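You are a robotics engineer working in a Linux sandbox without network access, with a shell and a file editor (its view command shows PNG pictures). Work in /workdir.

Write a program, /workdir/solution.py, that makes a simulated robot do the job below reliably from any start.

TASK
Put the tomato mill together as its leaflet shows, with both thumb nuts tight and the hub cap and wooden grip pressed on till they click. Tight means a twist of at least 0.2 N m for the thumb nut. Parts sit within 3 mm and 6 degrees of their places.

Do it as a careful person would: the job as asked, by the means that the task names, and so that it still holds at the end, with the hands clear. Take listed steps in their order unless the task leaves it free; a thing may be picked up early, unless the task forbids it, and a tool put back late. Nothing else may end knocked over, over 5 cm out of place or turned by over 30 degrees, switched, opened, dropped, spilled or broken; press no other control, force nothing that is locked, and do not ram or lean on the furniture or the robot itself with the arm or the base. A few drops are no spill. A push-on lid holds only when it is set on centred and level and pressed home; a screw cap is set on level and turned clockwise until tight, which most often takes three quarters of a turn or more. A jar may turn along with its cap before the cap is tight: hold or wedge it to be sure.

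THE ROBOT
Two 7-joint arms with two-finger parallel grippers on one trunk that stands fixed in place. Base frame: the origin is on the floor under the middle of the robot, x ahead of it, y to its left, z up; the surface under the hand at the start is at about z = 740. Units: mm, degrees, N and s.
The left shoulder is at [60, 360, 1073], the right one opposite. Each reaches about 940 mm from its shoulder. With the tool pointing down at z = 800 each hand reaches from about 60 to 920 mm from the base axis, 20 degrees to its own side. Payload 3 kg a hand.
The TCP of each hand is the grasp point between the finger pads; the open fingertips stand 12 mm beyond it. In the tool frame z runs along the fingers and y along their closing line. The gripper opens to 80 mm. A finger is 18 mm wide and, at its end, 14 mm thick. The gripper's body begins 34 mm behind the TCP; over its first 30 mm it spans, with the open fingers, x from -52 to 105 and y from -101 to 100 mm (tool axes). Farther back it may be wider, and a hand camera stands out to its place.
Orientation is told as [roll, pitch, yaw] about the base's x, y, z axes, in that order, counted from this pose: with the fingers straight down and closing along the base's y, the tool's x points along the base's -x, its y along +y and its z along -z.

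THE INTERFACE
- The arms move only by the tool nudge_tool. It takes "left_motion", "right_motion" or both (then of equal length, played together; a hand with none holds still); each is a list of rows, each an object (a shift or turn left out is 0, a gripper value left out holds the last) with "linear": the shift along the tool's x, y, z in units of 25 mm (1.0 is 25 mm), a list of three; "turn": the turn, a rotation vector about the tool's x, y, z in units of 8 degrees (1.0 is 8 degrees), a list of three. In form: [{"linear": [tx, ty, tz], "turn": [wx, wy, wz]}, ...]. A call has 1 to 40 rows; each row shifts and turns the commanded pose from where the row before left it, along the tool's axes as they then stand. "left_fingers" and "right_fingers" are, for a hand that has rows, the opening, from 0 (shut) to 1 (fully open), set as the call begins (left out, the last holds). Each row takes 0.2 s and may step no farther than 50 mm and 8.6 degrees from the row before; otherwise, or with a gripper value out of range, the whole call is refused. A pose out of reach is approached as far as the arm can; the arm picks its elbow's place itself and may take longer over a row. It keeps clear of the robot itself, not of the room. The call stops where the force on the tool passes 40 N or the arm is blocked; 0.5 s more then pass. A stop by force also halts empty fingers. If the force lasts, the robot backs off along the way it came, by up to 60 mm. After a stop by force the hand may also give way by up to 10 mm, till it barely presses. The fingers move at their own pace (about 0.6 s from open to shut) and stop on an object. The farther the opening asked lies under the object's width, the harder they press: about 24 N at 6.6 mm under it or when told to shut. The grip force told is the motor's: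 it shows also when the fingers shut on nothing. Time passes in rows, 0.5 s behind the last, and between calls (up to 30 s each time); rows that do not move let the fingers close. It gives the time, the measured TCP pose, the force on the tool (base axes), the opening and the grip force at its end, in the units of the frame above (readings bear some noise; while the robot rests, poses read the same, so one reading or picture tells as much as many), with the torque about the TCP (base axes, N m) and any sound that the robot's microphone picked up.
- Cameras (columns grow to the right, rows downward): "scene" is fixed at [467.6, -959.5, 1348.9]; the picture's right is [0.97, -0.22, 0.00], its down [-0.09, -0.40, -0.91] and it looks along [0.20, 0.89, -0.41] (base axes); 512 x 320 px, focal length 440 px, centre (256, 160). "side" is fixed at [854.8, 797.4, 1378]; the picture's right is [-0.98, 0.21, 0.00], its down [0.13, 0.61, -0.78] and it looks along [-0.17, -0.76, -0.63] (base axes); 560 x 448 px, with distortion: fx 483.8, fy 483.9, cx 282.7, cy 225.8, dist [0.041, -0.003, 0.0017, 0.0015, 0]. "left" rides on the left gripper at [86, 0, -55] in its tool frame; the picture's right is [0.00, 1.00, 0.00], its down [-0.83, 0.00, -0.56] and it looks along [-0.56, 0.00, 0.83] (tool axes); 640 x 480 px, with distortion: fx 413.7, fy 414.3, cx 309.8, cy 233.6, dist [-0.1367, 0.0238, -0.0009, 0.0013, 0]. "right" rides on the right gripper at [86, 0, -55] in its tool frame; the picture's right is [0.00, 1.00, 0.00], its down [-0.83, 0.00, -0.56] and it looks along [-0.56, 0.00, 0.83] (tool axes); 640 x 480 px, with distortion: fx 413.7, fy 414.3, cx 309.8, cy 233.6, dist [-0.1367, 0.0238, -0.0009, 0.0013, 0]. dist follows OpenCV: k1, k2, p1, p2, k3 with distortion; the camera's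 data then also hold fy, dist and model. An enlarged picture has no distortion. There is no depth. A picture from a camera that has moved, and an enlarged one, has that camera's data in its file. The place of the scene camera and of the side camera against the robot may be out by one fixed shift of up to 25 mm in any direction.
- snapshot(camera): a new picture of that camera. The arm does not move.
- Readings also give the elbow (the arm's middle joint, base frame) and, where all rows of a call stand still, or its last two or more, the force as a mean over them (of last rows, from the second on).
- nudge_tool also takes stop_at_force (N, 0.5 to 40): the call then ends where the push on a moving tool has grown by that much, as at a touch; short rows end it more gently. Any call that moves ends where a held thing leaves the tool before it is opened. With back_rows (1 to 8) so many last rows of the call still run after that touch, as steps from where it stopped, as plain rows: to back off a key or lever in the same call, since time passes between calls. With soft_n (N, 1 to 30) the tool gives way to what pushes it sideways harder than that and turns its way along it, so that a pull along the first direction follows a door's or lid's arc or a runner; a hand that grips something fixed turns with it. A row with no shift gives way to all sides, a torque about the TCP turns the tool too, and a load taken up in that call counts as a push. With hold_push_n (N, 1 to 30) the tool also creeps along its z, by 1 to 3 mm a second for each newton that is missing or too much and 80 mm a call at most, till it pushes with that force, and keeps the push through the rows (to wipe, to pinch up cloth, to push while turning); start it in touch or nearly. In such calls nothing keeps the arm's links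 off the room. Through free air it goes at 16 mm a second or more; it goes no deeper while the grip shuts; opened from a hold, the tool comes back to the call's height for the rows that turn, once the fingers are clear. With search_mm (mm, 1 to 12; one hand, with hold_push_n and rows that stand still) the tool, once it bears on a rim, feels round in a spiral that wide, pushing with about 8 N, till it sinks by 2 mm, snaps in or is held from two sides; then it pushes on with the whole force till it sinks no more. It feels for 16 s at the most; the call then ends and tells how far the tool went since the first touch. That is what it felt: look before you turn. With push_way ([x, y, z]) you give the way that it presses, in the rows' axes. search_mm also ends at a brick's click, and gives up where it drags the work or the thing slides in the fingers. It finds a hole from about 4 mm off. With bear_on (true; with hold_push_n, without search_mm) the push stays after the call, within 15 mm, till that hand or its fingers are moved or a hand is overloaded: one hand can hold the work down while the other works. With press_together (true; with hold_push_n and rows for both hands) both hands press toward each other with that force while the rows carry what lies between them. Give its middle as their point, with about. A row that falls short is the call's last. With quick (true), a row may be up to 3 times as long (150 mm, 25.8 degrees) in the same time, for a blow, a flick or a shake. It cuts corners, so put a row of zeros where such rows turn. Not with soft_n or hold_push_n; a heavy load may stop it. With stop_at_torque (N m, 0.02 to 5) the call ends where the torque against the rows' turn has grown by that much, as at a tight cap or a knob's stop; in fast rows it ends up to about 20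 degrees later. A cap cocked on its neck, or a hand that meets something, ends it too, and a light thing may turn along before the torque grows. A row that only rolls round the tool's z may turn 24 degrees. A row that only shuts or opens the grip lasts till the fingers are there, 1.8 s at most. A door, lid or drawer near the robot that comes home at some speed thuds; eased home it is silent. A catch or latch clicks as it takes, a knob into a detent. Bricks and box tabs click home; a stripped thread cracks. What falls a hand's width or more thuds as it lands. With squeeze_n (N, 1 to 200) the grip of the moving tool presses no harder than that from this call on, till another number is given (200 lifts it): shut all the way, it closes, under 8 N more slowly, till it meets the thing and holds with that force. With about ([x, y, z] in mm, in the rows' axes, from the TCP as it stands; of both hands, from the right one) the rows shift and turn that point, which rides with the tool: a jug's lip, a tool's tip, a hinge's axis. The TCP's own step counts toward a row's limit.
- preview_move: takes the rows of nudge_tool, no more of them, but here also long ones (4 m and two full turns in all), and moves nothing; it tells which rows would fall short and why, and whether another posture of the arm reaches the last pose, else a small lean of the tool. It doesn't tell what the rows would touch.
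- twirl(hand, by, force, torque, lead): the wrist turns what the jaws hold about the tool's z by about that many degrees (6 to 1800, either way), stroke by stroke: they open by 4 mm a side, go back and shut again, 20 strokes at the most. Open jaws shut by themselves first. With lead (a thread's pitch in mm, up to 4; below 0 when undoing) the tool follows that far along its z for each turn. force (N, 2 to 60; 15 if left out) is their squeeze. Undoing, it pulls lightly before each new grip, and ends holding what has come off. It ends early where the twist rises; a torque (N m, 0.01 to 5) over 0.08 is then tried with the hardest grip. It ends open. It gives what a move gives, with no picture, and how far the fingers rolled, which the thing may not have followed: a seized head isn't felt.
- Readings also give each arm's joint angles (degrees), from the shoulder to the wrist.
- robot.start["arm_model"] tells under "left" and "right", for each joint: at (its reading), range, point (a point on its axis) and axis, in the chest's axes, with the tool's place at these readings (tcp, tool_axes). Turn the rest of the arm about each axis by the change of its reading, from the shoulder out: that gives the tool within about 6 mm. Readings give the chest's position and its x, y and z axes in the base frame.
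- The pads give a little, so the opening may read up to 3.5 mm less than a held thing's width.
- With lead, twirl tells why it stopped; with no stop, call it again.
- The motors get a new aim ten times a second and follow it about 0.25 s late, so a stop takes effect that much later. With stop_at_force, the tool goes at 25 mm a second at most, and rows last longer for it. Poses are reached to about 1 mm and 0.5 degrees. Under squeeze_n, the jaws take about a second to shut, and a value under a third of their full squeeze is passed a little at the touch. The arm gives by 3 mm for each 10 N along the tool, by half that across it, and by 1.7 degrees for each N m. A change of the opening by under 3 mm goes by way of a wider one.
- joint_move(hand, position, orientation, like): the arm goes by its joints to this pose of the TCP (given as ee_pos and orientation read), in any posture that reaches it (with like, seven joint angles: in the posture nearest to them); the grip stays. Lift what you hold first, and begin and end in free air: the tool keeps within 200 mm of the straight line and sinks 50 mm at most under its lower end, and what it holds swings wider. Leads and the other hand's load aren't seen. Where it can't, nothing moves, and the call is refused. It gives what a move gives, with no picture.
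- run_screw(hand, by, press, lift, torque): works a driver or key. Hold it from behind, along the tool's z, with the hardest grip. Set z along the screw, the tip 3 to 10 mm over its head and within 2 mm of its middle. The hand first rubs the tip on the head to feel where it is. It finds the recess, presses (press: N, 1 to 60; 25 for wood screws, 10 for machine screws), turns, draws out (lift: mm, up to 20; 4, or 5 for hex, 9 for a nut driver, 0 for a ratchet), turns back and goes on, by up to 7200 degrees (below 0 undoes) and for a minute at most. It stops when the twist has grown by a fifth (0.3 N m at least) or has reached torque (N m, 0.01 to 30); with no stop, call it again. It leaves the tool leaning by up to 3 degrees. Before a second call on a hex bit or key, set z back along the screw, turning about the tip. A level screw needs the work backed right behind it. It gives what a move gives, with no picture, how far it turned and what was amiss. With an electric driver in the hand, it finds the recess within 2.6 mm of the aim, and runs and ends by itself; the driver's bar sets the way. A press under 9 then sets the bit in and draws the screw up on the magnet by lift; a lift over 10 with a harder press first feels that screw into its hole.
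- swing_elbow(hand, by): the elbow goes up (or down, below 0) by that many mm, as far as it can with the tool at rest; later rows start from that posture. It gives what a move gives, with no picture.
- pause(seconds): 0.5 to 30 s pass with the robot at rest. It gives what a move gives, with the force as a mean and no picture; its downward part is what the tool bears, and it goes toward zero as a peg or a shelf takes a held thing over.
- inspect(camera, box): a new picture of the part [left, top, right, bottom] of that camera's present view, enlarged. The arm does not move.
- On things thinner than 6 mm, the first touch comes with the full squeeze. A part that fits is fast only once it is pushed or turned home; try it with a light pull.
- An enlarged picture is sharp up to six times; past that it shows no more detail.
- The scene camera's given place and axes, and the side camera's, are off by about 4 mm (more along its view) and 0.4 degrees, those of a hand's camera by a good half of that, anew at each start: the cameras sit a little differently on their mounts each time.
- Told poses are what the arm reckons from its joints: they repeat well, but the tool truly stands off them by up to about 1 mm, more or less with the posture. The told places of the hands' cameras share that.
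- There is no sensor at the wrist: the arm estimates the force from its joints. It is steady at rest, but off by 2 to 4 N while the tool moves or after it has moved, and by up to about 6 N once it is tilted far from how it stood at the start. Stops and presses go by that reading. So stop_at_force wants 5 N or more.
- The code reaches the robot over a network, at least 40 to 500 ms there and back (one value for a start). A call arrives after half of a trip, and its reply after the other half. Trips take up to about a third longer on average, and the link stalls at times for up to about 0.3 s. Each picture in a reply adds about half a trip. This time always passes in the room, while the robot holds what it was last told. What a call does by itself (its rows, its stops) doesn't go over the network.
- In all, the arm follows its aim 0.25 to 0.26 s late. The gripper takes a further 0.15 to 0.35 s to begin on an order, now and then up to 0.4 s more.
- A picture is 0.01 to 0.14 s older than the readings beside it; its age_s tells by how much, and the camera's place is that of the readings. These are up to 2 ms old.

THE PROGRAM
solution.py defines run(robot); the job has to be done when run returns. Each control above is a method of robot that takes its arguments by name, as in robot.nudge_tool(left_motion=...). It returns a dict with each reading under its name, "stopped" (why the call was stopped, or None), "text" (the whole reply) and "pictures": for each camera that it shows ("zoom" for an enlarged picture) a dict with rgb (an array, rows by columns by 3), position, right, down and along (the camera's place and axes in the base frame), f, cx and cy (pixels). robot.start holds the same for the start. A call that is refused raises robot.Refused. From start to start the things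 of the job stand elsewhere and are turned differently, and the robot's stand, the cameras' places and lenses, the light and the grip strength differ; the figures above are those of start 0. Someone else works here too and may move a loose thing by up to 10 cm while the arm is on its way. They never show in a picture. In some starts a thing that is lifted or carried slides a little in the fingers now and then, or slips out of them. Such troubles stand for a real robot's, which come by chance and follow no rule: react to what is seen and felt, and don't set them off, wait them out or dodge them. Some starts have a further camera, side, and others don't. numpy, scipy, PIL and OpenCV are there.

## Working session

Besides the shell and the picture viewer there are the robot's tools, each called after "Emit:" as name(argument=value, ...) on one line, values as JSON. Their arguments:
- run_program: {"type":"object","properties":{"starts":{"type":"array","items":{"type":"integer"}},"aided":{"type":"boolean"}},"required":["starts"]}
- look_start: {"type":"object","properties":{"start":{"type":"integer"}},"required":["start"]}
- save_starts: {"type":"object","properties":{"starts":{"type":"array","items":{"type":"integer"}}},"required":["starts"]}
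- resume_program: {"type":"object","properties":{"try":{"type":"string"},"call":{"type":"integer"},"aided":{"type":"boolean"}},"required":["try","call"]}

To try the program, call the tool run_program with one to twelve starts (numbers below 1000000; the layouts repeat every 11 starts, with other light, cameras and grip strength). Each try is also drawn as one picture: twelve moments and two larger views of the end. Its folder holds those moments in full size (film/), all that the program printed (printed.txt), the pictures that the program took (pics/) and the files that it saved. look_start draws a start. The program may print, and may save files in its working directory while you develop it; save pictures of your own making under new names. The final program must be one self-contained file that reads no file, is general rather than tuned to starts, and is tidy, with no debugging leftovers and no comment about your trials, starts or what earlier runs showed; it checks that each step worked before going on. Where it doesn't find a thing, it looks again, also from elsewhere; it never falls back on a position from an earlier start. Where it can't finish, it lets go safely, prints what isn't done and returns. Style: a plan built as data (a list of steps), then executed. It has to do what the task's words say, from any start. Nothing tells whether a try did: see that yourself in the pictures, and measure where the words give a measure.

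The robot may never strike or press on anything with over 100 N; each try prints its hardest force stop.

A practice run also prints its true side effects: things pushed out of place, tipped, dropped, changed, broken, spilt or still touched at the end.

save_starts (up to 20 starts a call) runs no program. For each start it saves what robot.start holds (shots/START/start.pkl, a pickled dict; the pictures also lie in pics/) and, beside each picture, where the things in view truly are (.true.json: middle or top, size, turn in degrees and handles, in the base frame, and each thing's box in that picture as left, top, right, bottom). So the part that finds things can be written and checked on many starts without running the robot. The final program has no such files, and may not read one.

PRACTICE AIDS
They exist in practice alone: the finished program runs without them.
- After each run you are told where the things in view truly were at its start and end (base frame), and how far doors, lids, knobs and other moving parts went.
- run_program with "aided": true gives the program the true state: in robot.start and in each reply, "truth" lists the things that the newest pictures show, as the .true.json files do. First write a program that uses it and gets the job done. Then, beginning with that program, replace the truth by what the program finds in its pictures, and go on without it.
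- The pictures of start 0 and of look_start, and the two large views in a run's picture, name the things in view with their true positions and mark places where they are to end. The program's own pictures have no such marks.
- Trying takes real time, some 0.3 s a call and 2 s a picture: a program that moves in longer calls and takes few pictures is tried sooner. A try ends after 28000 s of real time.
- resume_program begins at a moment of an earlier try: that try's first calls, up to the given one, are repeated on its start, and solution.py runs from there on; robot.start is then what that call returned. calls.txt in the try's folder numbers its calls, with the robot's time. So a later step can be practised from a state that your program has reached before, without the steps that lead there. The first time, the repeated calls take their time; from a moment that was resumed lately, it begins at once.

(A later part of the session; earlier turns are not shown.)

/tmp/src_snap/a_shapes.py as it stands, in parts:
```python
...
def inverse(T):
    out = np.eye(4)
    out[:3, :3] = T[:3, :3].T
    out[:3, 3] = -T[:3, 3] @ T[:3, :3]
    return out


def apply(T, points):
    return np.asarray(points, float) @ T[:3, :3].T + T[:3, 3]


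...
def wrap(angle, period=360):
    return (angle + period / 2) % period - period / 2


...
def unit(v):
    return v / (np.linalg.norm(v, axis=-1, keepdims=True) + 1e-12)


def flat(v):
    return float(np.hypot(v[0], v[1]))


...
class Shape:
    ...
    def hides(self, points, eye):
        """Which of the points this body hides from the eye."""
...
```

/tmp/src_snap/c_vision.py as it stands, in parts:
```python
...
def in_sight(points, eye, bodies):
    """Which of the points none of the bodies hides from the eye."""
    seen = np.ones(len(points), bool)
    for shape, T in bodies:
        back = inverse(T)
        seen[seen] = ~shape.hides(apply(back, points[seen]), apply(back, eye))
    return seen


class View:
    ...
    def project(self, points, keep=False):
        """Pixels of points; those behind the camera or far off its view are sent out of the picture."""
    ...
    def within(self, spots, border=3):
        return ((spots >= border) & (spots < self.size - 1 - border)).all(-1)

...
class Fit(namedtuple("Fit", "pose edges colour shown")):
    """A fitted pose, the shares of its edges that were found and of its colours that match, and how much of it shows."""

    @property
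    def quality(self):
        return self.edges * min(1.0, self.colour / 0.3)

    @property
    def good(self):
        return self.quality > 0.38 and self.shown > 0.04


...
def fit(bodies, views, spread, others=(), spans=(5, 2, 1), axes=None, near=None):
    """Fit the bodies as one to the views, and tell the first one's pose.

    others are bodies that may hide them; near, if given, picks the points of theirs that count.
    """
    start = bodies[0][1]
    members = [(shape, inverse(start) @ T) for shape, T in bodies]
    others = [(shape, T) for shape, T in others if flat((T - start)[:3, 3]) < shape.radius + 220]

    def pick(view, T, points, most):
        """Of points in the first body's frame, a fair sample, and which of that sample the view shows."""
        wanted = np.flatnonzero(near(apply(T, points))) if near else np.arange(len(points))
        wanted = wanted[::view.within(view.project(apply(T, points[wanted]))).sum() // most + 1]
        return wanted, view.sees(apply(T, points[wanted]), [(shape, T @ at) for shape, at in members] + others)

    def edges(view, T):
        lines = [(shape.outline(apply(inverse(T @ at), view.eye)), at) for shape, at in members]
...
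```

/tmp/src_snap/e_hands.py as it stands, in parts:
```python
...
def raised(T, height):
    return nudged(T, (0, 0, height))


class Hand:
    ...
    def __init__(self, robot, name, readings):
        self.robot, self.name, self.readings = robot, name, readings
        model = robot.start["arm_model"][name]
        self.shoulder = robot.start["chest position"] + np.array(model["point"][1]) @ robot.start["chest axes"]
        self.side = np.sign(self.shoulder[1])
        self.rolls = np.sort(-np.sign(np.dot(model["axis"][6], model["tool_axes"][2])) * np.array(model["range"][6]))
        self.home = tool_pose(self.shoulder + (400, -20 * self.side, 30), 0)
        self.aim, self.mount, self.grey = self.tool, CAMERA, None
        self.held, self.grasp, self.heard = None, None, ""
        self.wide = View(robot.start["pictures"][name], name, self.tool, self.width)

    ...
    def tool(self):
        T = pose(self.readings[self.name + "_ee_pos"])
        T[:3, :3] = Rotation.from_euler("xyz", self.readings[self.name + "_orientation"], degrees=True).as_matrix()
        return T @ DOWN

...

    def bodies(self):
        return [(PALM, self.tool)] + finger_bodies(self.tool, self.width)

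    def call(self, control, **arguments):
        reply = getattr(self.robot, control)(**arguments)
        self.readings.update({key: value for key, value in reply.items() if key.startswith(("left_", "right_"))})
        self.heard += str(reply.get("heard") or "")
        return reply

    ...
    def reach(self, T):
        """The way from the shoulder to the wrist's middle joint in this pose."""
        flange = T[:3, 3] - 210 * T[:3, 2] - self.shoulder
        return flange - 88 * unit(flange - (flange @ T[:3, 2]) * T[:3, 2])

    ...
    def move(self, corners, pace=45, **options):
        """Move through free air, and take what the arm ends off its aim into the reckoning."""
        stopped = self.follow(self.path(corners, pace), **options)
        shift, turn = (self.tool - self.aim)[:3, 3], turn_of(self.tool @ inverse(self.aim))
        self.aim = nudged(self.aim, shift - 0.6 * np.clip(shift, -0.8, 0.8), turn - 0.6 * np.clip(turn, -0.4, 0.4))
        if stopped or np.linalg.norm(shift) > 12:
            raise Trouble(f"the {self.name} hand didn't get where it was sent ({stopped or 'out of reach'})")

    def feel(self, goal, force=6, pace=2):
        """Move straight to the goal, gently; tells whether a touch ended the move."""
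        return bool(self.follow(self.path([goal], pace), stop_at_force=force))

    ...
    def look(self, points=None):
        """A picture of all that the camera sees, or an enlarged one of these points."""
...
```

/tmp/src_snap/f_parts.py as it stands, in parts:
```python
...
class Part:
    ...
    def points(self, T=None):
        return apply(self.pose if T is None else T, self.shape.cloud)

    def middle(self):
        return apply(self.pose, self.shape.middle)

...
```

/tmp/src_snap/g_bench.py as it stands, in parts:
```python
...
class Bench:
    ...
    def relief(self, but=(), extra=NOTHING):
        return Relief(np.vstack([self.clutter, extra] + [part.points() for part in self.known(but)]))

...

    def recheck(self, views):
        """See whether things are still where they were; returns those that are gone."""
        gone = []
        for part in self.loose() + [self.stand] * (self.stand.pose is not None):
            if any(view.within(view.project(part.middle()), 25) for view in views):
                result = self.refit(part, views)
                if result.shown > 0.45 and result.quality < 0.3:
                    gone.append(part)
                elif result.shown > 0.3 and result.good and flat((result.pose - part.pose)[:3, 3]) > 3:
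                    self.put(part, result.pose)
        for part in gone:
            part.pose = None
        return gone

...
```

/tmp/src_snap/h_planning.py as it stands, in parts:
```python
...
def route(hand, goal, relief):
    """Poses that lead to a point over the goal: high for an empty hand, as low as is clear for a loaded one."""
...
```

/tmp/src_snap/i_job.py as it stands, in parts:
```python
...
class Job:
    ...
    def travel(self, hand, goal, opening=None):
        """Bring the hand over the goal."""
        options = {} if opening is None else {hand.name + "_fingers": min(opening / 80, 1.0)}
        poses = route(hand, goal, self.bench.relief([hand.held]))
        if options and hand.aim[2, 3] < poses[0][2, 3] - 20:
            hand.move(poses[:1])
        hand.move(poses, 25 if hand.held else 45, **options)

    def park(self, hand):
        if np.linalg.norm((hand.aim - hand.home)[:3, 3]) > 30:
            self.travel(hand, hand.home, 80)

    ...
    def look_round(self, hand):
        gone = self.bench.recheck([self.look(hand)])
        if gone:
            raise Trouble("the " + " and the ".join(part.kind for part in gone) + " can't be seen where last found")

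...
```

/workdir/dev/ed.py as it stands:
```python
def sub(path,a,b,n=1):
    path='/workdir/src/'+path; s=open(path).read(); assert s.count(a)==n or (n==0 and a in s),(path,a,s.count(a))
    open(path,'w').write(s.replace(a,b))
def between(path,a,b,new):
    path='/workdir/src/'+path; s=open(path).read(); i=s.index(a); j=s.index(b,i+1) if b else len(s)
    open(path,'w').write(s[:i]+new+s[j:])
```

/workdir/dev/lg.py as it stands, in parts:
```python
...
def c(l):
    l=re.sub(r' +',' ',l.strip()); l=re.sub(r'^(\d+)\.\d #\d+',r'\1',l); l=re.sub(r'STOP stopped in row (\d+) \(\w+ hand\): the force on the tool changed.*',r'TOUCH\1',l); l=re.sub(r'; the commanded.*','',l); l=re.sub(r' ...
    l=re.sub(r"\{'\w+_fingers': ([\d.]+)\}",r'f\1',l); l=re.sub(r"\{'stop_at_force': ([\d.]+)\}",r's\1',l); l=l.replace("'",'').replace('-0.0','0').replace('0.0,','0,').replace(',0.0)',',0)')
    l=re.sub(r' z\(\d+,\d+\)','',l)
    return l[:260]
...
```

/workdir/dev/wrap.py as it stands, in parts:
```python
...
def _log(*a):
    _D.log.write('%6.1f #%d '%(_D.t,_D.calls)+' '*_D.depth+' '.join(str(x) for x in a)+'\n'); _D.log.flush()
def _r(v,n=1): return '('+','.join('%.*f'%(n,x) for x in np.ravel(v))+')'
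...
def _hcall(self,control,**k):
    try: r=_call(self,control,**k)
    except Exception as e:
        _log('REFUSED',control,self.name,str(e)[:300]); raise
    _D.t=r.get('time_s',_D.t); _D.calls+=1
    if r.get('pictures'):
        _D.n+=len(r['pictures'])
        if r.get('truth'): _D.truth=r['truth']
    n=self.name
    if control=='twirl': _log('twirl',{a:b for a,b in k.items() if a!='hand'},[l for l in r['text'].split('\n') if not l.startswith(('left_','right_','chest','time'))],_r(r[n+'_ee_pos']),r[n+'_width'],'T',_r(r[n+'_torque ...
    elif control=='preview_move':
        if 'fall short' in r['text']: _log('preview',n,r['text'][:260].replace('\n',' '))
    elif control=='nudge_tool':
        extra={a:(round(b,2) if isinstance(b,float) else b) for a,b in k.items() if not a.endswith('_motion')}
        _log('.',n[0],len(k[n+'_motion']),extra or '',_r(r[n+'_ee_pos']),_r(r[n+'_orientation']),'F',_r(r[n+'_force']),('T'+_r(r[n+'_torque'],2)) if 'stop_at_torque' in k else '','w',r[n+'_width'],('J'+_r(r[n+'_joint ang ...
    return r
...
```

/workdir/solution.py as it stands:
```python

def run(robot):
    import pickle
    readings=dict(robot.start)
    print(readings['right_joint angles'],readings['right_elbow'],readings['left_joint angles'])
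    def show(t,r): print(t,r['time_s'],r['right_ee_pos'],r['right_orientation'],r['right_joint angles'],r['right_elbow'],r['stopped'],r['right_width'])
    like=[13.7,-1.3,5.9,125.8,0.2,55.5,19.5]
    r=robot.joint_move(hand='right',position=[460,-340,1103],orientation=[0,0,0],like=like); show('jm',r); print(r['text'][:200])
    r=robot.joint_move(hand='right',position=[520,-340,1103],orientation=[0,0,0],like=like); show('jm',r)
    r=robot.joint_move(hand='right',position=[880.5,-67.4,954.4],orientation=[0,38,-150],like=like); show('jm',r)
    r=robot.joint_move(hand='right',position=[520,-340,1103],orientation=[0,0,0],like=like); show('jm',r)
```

```bash
cd /workdir; export OMP_NUM_THREADS=1 OPENBLAS_NUM_THREADS=1; cat > /tmp/e5.py <<'EOF'
exec(open('/workdir/dev/ed.py').read())
H='h_planning.py'; J='i_job.py'
sub('c_vision.py','''    others = [(shape, T) for shape, T in others if flat((T - start)[:3, 3]) < shape.radius + 220]
''','')
sub('c_vision.py','''    for shape, T in bodies:
        back = inverse(T)
        seen[seen] = ~shape.hides(apply(back, points[seen]), apply(back, eye))
''','''    rays = unit(points - eye)
    for shape, T in bodies:
        arm = apply(T, shape.middle) - eye
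        doubtful = seen & (arm @ arm - (rays @ arm) ** 2 < shape.radius ** 2)
        if doubtful.any():
            back = inverse(T)
            seen[doubtful] = ~shape.hides(apply(back, points[doubtful]), apply(back, eye))
''')
sub('e_hands.py','''        self.aim, self.mount, self.grey''','''        self.posture = list(readings[name + "_joint angles"])
        self.aim, self.mount, self.grey''')
sub('e_hands.py','''    def feel(self, goal''','''    def untwist(self):
        """Go home by the joints if the shoulder has wound itself toward its stop; tells whether it had."""
        if abs(self.readings[self.name + "_joint angles"][0]) < 105:
            return False
        self.move([raised(self.aim, max(self.home[2, 3] - self.aim[2, 3], 0))])
        reply = self.call("joint_move", hand=self.name, position=self.home[:3, 3].tolist(), orientation=[0, 0, 0],
                          like=self.posture)
        self.aim = self.tool if reply["stopped"] else self.home
        return True

    def feel(self, goal''')
between(J,'''        poses = route(hand, goal, self.bench.relief([hand.held]))''','    def park(','''        for _ in range(2):
            hand.untwist()
            poses = route(hand, goal, self.bench.relief([hand.held]))
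            if options and hand.aim[2, 3] < poses[0][2, 3] - 20:
                hand.move(poses[:1])
            hand.move(poses, 25 if hand.held else 45, **options)
            if not hand.twisted:
                break

''')
sub('e_hands.py','''        """Go home by the joints if the shoulder has wound itself toward its stop; tells whether it had."""
        if abs(self.readings[self.name + "_joint angles"][0]) < 105:
            return False
''','''        """Go home by the joints, in the posture of the start."""
''')
sub('e_hands.py','''else self.home
        return True
''','''else self.home
''')
sub('e_hands.py','''    def bodies(self):''','''    @property
    def twisted(self):
        """Whether the shoulder has wound itself toward its stop, which shortens the arm's reach."""
        return abs(self.readings[self.name + "_joint angles"][0]) > 105

    def bodies(self):''')
sub(J,'''            hand.untwist()
''','''            if hand.twisted:
                hand.untwist()
''')
sub('g_bench.py','''    def recheck(self, views):
        """See whether things are still where they were; returns those that are gone."""''','''    def recheck(self, views, near=np.inf):
        """See whether things so near a camera are still where they were; returns those that are gone."""''')
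sub('g_bench.py','''            if any(view.within(view.project(part.middle()), 25) for view in views):''','''            if any(view.within(view.project(part.middle()), 25) and flat(part.middle() - view.tool[:3, 3]) < near
                   for view in views):''')
sub(J,'self.bench.recheck([self.look(hand)])','self.bench.recheck([self.look(hand)], 230)')
EOF
python3 /tmp/e5.py; grep -n "def park" -A4 src/i_job.py
python3 - <<'EOF'
s=open('/workdir/dev/wrap.py').read()
s=s.replace("('J'+_r(r[n+'_joint angles'],0)+' E'+_r(r[n+'_elbow'],0)) if r['stopped'] and 'blocked' in r['stopped'] else ''","('J'+_r(r[n+'_joint angles'],0)) if len(k[n+'_motion'])>7 and 'stop_at_force' not in k or r['stopped'] and 'blocked' in r['stopped'] else ''")
s=s.replace("    elif control=='preview_move':","    elif control=='joint_move': _log('JOINT_MOVE',n,_r(r[n+'_ee_pos']),_r(r[n+'_joint angles'],0),r['stopped'])\n    elif control=='preview_move':")
open('/workdir/dev/wrap.py','w').write(s)
EOF
for s in 9 12 13; do echo == $s; grep -E "twirl \{|stop_at_torque|< askew|HEARD|fit_on_guide +(nut|grip|cap)|turn (fit_on_guide|refit_rider) crank" runs/021_start$s/log.txt | sed -E "s/ +/ /g; s/\{'by.*'lead': 1.25\}//; s/ z\([0-9,]+\)//; s/d \([^)]*\) \([^)]*\) //; s/'//g; s/stopped in row//; s/; the commanded.*//; s/\(left hand\): the //; s/ F \([^)]*\)//; s/STOP (the twist|it turns).*//; s/force on the tool.*HEARD/HEARD/" | cut -c1-170 | grep -v "None" | awk '!/fit_on_guide (nut|grip|cap)/ || !s[$2]++'; done
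```

```text
68:    def park(self, hand):
69-        if np.linalg.norm((hand.aim - hand.home)[:3, 3]) > 30:
70-            self.travel(hand, hand.home, 80)
71-
72-    def take_lookout(self, hand, targets, bodies, beside=False):
== 9
 949.2 #376 . l 16 {stop_at_torque: 0.55} (770.8,40.4,916.6) (0.0,-0.1,-43.7) T(0.24,0.35,0.01) w 26.2 
 956.8 #380 . l 16 {stop_at_torque: 0.2} (771.0,41.8,917.0) (0.1,0.0,18.9) T(0.09,0.03,-0.28) w 26.0 STOP  2 torque grew by the amount asked
 960.4 #383 fit412 fit_on_guide nut [l92] e0.85 c0.80 s0.79 mid (770.0,41.4,909.0) y-94.6 t0.2 TRUE (770,42,909) y-46.0 t0
1164.0 #407 twirl  [fingers rolled: 246.0, strokes: 4, stopped: the twist at the wrist rose to the torque asked for] (782.5,197.1,917.0) 40.6 T (0.36,0.06,-0.08) 
1175.4 #410 . l 16 {stop_at_torque: 0.55} (784.0,195.8,917.1) (0.2,0.3,-43.3) T(0.33,0.06,0.33) w 25.6 
1183.0 #414 . l 16 {stop_at_torque: 0.2} (783.2,197.4,917.1) (0.2,0.0,17.0) T(0.49,-0.02,-0.42) w 25.4 STOP  3 torque grew by the amount asked
1186.6 #417 fit439 fit_on_guide nut [l98] e0.88 c0.74 s0.81 mid (783.6,196.9,908.6) y-95.2 t0.5 TRUE (783,198,909) y-57.0 t0
1192.0 #420 < askew (0.6)
1202.6 #426 < askew (-0.1)
1235.5 #446 turn fit_on_guide crank e0.69 c0.96 s0.97 y-95.3 t3.9 TRUE (774,97,919) y-95.0 t5
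1257.4 #459 turn refit_rider crank e0.69 c0.62 s1.00 y-95.6 t3.6 TRUE (774,97,919) y-95.0 t5
1264.4 #462 . l 12 {stop_at_force: 6} (772.0,70.1,947.2) (2.7,2.1,-34.8) w 23.8 STOP  12 force on the tool changed by as much as was asked
1268.1 #465 turn refit_rider crank e0.81 c0.46 s0.61 y-95.1 t4.4 TRUE (774,97,919) y-95.0 t5
1268.1 #465 fit496 fit_on_guide grip [l111] e0.92 c0.84 s0.88 mid (771.7,69.9,932.7) y-94.9 t4.7 TRUE (772,71,933) y-153.0 t5
1273.1 #468 turn refit_rider crank e0.71 c0.47 s0.51 y-94.6 t4.7 TRUE (774,97,919) y-95.0 t5
1273.1 #468 < askew (0.7)
1283.5 #474 turn refit_rider crank e0.68 c0.44 s0.52 y-94.3 t4.5 TRUE (774,97,919) y-95.0 t5
1283.5 #474 < askew (1.0)
1355.0 #511 . l 8 {stop_at_force: 12} (776.6,119.9,932.3) (0.0,-0.6,-64.8) w 20.0 STOP  7 force on the tool changed by as much as was asked
1358.6 #514 fit534 fit_on_guide cap [l122] e0.90 c0.68 s0.89 mid (776.8,119.8,926.9) y-95.1 t0.4 TRUE (777,120,925) y-103.0 t0
== 12
 755.9 #353 . l 16 {stop_at_torque: 0.55} (770.1,47.1,918.3) (-0.1,0.0,-44.0) T(0.29,-0.27,0.02) w 25.9 
 762.5 #357 . l 16 {stop_at_torque: 0.2} (769.9,48.0,918.1) (0.1,0.2,13.2) T(-0.01,0.01,0.25) w 25.9 STOP  4 torque grew by the amount asked
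 765.6 #360 fit417 fit_on_guide nut [l90] e0.89 c0.79 s0.78 mid (769.5,47.9,908.4) y-83.8 t0.2 TRUE (770,48,909) y-91.0 t0
 992.4 #387 . l 16 {stop_at_torque: 0.55} (754.0,202.6,916.6) (0.2,0.1,-43.7) T(0.05,0.11,0.30) w 26.2 
 998.8 #391 . l 16 {stop_at_torque: 0.2} (753.6,204.4,916.7) (0.1,0.1,19.8) T(0.26,-0.03,0.07) w 25.9 STOP  2 torque grew by the amount asked
1001.6 #394 fit441 fit_on_guide nut [l96] e0.91 c0.76 s0.78 mid (753.3,204.1,908.1) y-84.1 t0.4 TRUE (753,204,909) y-142.0 t0
1005.9 #397 < askew (-0.0)
1014.6 #403 < askew (0.6)
1041.5 #423 turn fit_on_guide crank e0.68 c0.91 s0.97 y-84.6 t4.1 TRUE (764,102,919) y-84.0 t5
1096.0 #455 turn refit_rider crank e0.70 c0.63 s0.99 y-84.6 t3.9 TRUE (764,102,919) y-84.0 t5
1101.6 #458 . l 12 {stop_at_force: 6} (766.3,75.4,946.9) (2.6,2.9,-39.4) w 24.1 HEARD snap
1104.7 #461 turn refit_rider crank e0.81 c0.45 s0.61 y-85.4 t4.3 TRUE (764,102,919) y-85.0 t5
1104.7 #461 fit500 fit_on_guide grip [l112] e0.88 c0.80 s0.88 mid (765.9,76.0,932.3) y-84.3 t4.4 TRUE (766,76,933) y-163.0 t5
1108.7 #464 turn refit_rider crank e0.67 c0.35 s0.48 y-83.9 t4.8 TRUE (764,102,919) y-85.0 t5
1108.7 #464 < askew (1.4)
1117.6 #470 turn refit_rider crank e0.67 c0.34 s0.52 y-84.4 t4.5 TRUE (764,103,919) y-85.0 t5
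1117.6 #470 < askew (0.5)
1143.2 #488 . l 8 {stop_at_force: 12} (762.9,126.1,932.7) (0.0,-0.5,-39.2) w 19.6 STOP  7 force on the tool changed by as much as was asked
1146.3 #491 fit533 fit_on_guide cap [l120] e0.88 c0.75 s0.89 mid (761.8,126.2,926.2) y-84.2 t0.2 TRUE (762,127,925) y-56.0 t0
== 13
 864.7 #394 twirl  [fingers rolled: 184.0, strokes: 4, stopped: the twist at the wrist rose to the torque asked for] (771.5,35.2,915.9) 40.8 T (-0.01,-0.12,0.06) 
 874.2 #397 . l 16 {stop_at_torque: 0.55} (772.3,34.7,917.1) (-0.1,0.1,-43.4) T(0.04,-0.01,0.09) w 26.2 
 881.2 #401 . l 16 {stop_at_torque: 0.2} (772.9,36.1,917.3) (0.1,0.3,19.1) T(-0.22,0.00,-0.08) w 25.9 STOP  2 torque grew by the amount asked
 884.6 #404 fit431 fit_on_guide nut [l96] e0.85 c0.81 s0.78 mid (772.1,35.7,908.5) y-88.4 t0.3 TRUE (772,35,909) y-50.0 t0
1073.8 #428 twirl  [fingers rolled: 209.0, strokes: 4, stopped: the twist at the wrist rose to the torque asked for] (767.7,192.0,916.7) 40.8 T (-0.12,0.02,-0.10) 
1082.5 #431 . l 16 {stop_at_torque: 0.55} (768.3,191.4,916.7) (0.0,0.0,-43.7) T(-0.12,0.02,0.37) w 25.7 
1089.6 #435 . l 16 {stop_at_torque: 0.2} (768.4,192.2,916.8) (0.0,0.0,15.0) T(0.08,-0.15,-0.24) w 25.7 STOP  3 torque grew by the amount asked
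1092.9 #438 fit458 fit_on_guide nut [l102] e0.87 c0.78 s0.77 mid (768.3,192.1,908.3) y-88.8 t0.5 TRUE (768,191,909) y-59.0 t0
1098.1 #441 < askew (-1.9)
1107.8 #447 < askew (-1.5)
1138.6 #467 turn fit_on_guide crank e0.71 c0.61 s0.98 y-89.9 t4.3 TRUE (770,90,919) y-90.0 t5
1159.5 #480 turn refit_rider crank e0.69 c0.60 s0.95 y-89.8 t3.9 TRUE (770,90,919) y-90.0 t5
1165.8 #483 . l 12 {stop_at_force: 6} (771.4,62.3,946.3) (2.8,3.0,-43.6) w 23.5 HEARD snap
1169.3 #486 turn refit_rider crank e0.73 c0.42 s0.60 y-90.0 t4.7 TRUE (770,90,919) y-90.0 t5
1169.3 #486 fit513 fit_on_guide grip [l115] e0.89 c0.85 s0.87 mid (770.5,63.7,932.1) y-88.5 t4.5 TRUE (770,64,933) y-89.0 t5
1173.8 #489 turn refit_rider crank e0.89 c0.36 s0.47 y-89.7 t4.8 TRUE (770,90,919) y-90.0 t5
1173.8 #489 < askew (-0.3)
1183.8 #495 turn refit_rider crank e0.91 c0.36 s0.47 y-89.4 t4.7 TRUE (771,90,919) y-90.0 t5
1183.8 #495 < askew (-0.1)
1212.1 #513 . l 8 {stop_at_force: 12} (770.8,113.4,933.6) (0.2,0.0,-43.5) w 19.9 STOP  6 force on the tool changed by as much as was asked
1215.4 #516 fit546 fit_on_guide cap [l123] e0.90 c0.81 s0.89 mid (770.4,113.9,926.6) y-88.4 t0.4 TRUE (770,113,925) y-95.0 t0
```

```bash
cd /workdir; ls; ls src dev runs | head -150; wc -l src/*; cat dev/build.sh; cat dev/mk.sh
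```

```text
dev
mk
pics
runs
shots
solution.py
src
start0
v
dev:
base0.py
base1.py
build.sh
cache_0.pkl
cache_1.pkl
cache_10.pkl
cache_2.pkl
cache_3.pkl
cache_4.pkl
cache_5.pkl
cache_6.pkl
cache_7.pkl
cache_8.pkl
cache_9.pkl
ed.py
fing.py
lg.py
mk.sh
mock.py
mont.py
p1.py
q.py
rt.py
t1.py
tools.py
tr.py
v1.py
v10.py
v11.py
v12.py
v13.py
v14.py
v15.py
v16.py
v17.py
v18.py
v2.py
v3.py
v4.py
v5.py
v6.py
v7.py
v8.py
v9.py
vt.py
wrap.py
x1.py

runs:
002_start0
003_start0
004_start0
005_start0
006_start0
007_start0
008_start0
008_start1
008_start10
008_start13
008_start2
008_start3
008_start4
008_start5
008_start6
008_start7
008_start8
008_start9
009_start0
010_start0
011_start0
012_start0
013_start0
014_start0
015_start0
016_start0
017_start1
017_start4
017_start7
018_start1
018_start2
018_start3
018_start4
018_start5
018_start6
018_start7
018_start8
019_start2
020_start10
020_start11
020_start12
020_start2
020_start4
020_start9
021_start11
021_start12
021_start13
021_start14
021_start2
021_start9
022_start2

src:
a_shapes.py
b_models.py
c_vision.py
d_search.py
e_hands.py
f_parts.py
g_bench.py
h_planning.py
i_job.py
   220 src/a_shapes.py
    54 src/b_models.py
   264 src/c_vision.py
    96 src/d_search.py
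   176 src/e_hands.py
   143 src/f_parts.py
   150 src/g_bench.py
   243 src/h_planning.py
   726 src/i_job.py
  2072 total
cd /workdir; cat src/[a-z]_*.py > solution.py
if [ "$1" != final ]; then
echo "_TRACED='carry_out survey pick set_down drag bring_on watch line_up lower= confirm let_go screw_on press_on lift= true_up askew= twist= push seek_on_table seek_on_guide take_lookout= gap='.split()" >> solution.py
cat dev/wrap.py >> solution.py; [ -n "$1" ] && echo "$1" >> solution.py; fi
python3 -c "import ast;ast.parse(open('solution.py').read())"
export OMP_NUM_THREADS=1 OPENBLAS_NUM_THREADS=1
cd /workdir; opt=$1; shift
echo "$@" | tr ' ' '\n' | xargs -P2 -I{} sh -c "timeout 500 python3 dev/mock.py {} v $opt > mk/{}.txt 2>&1"
for i in "$@"; do echo "== $i: moves $(grep -c set_down mk/$i.txt): $(grep -B1 set_down mk/$i.txt | grep pick | sed "s/.*\['\(.*\)', '\(.\).*'\].*/\1-\2/" | tr '\n' ' ')"; grep -v '^ *[0-9]' mk/$i.txt | uniq | cut -c1-150 | grep -v 'put together' | head -14; done
```

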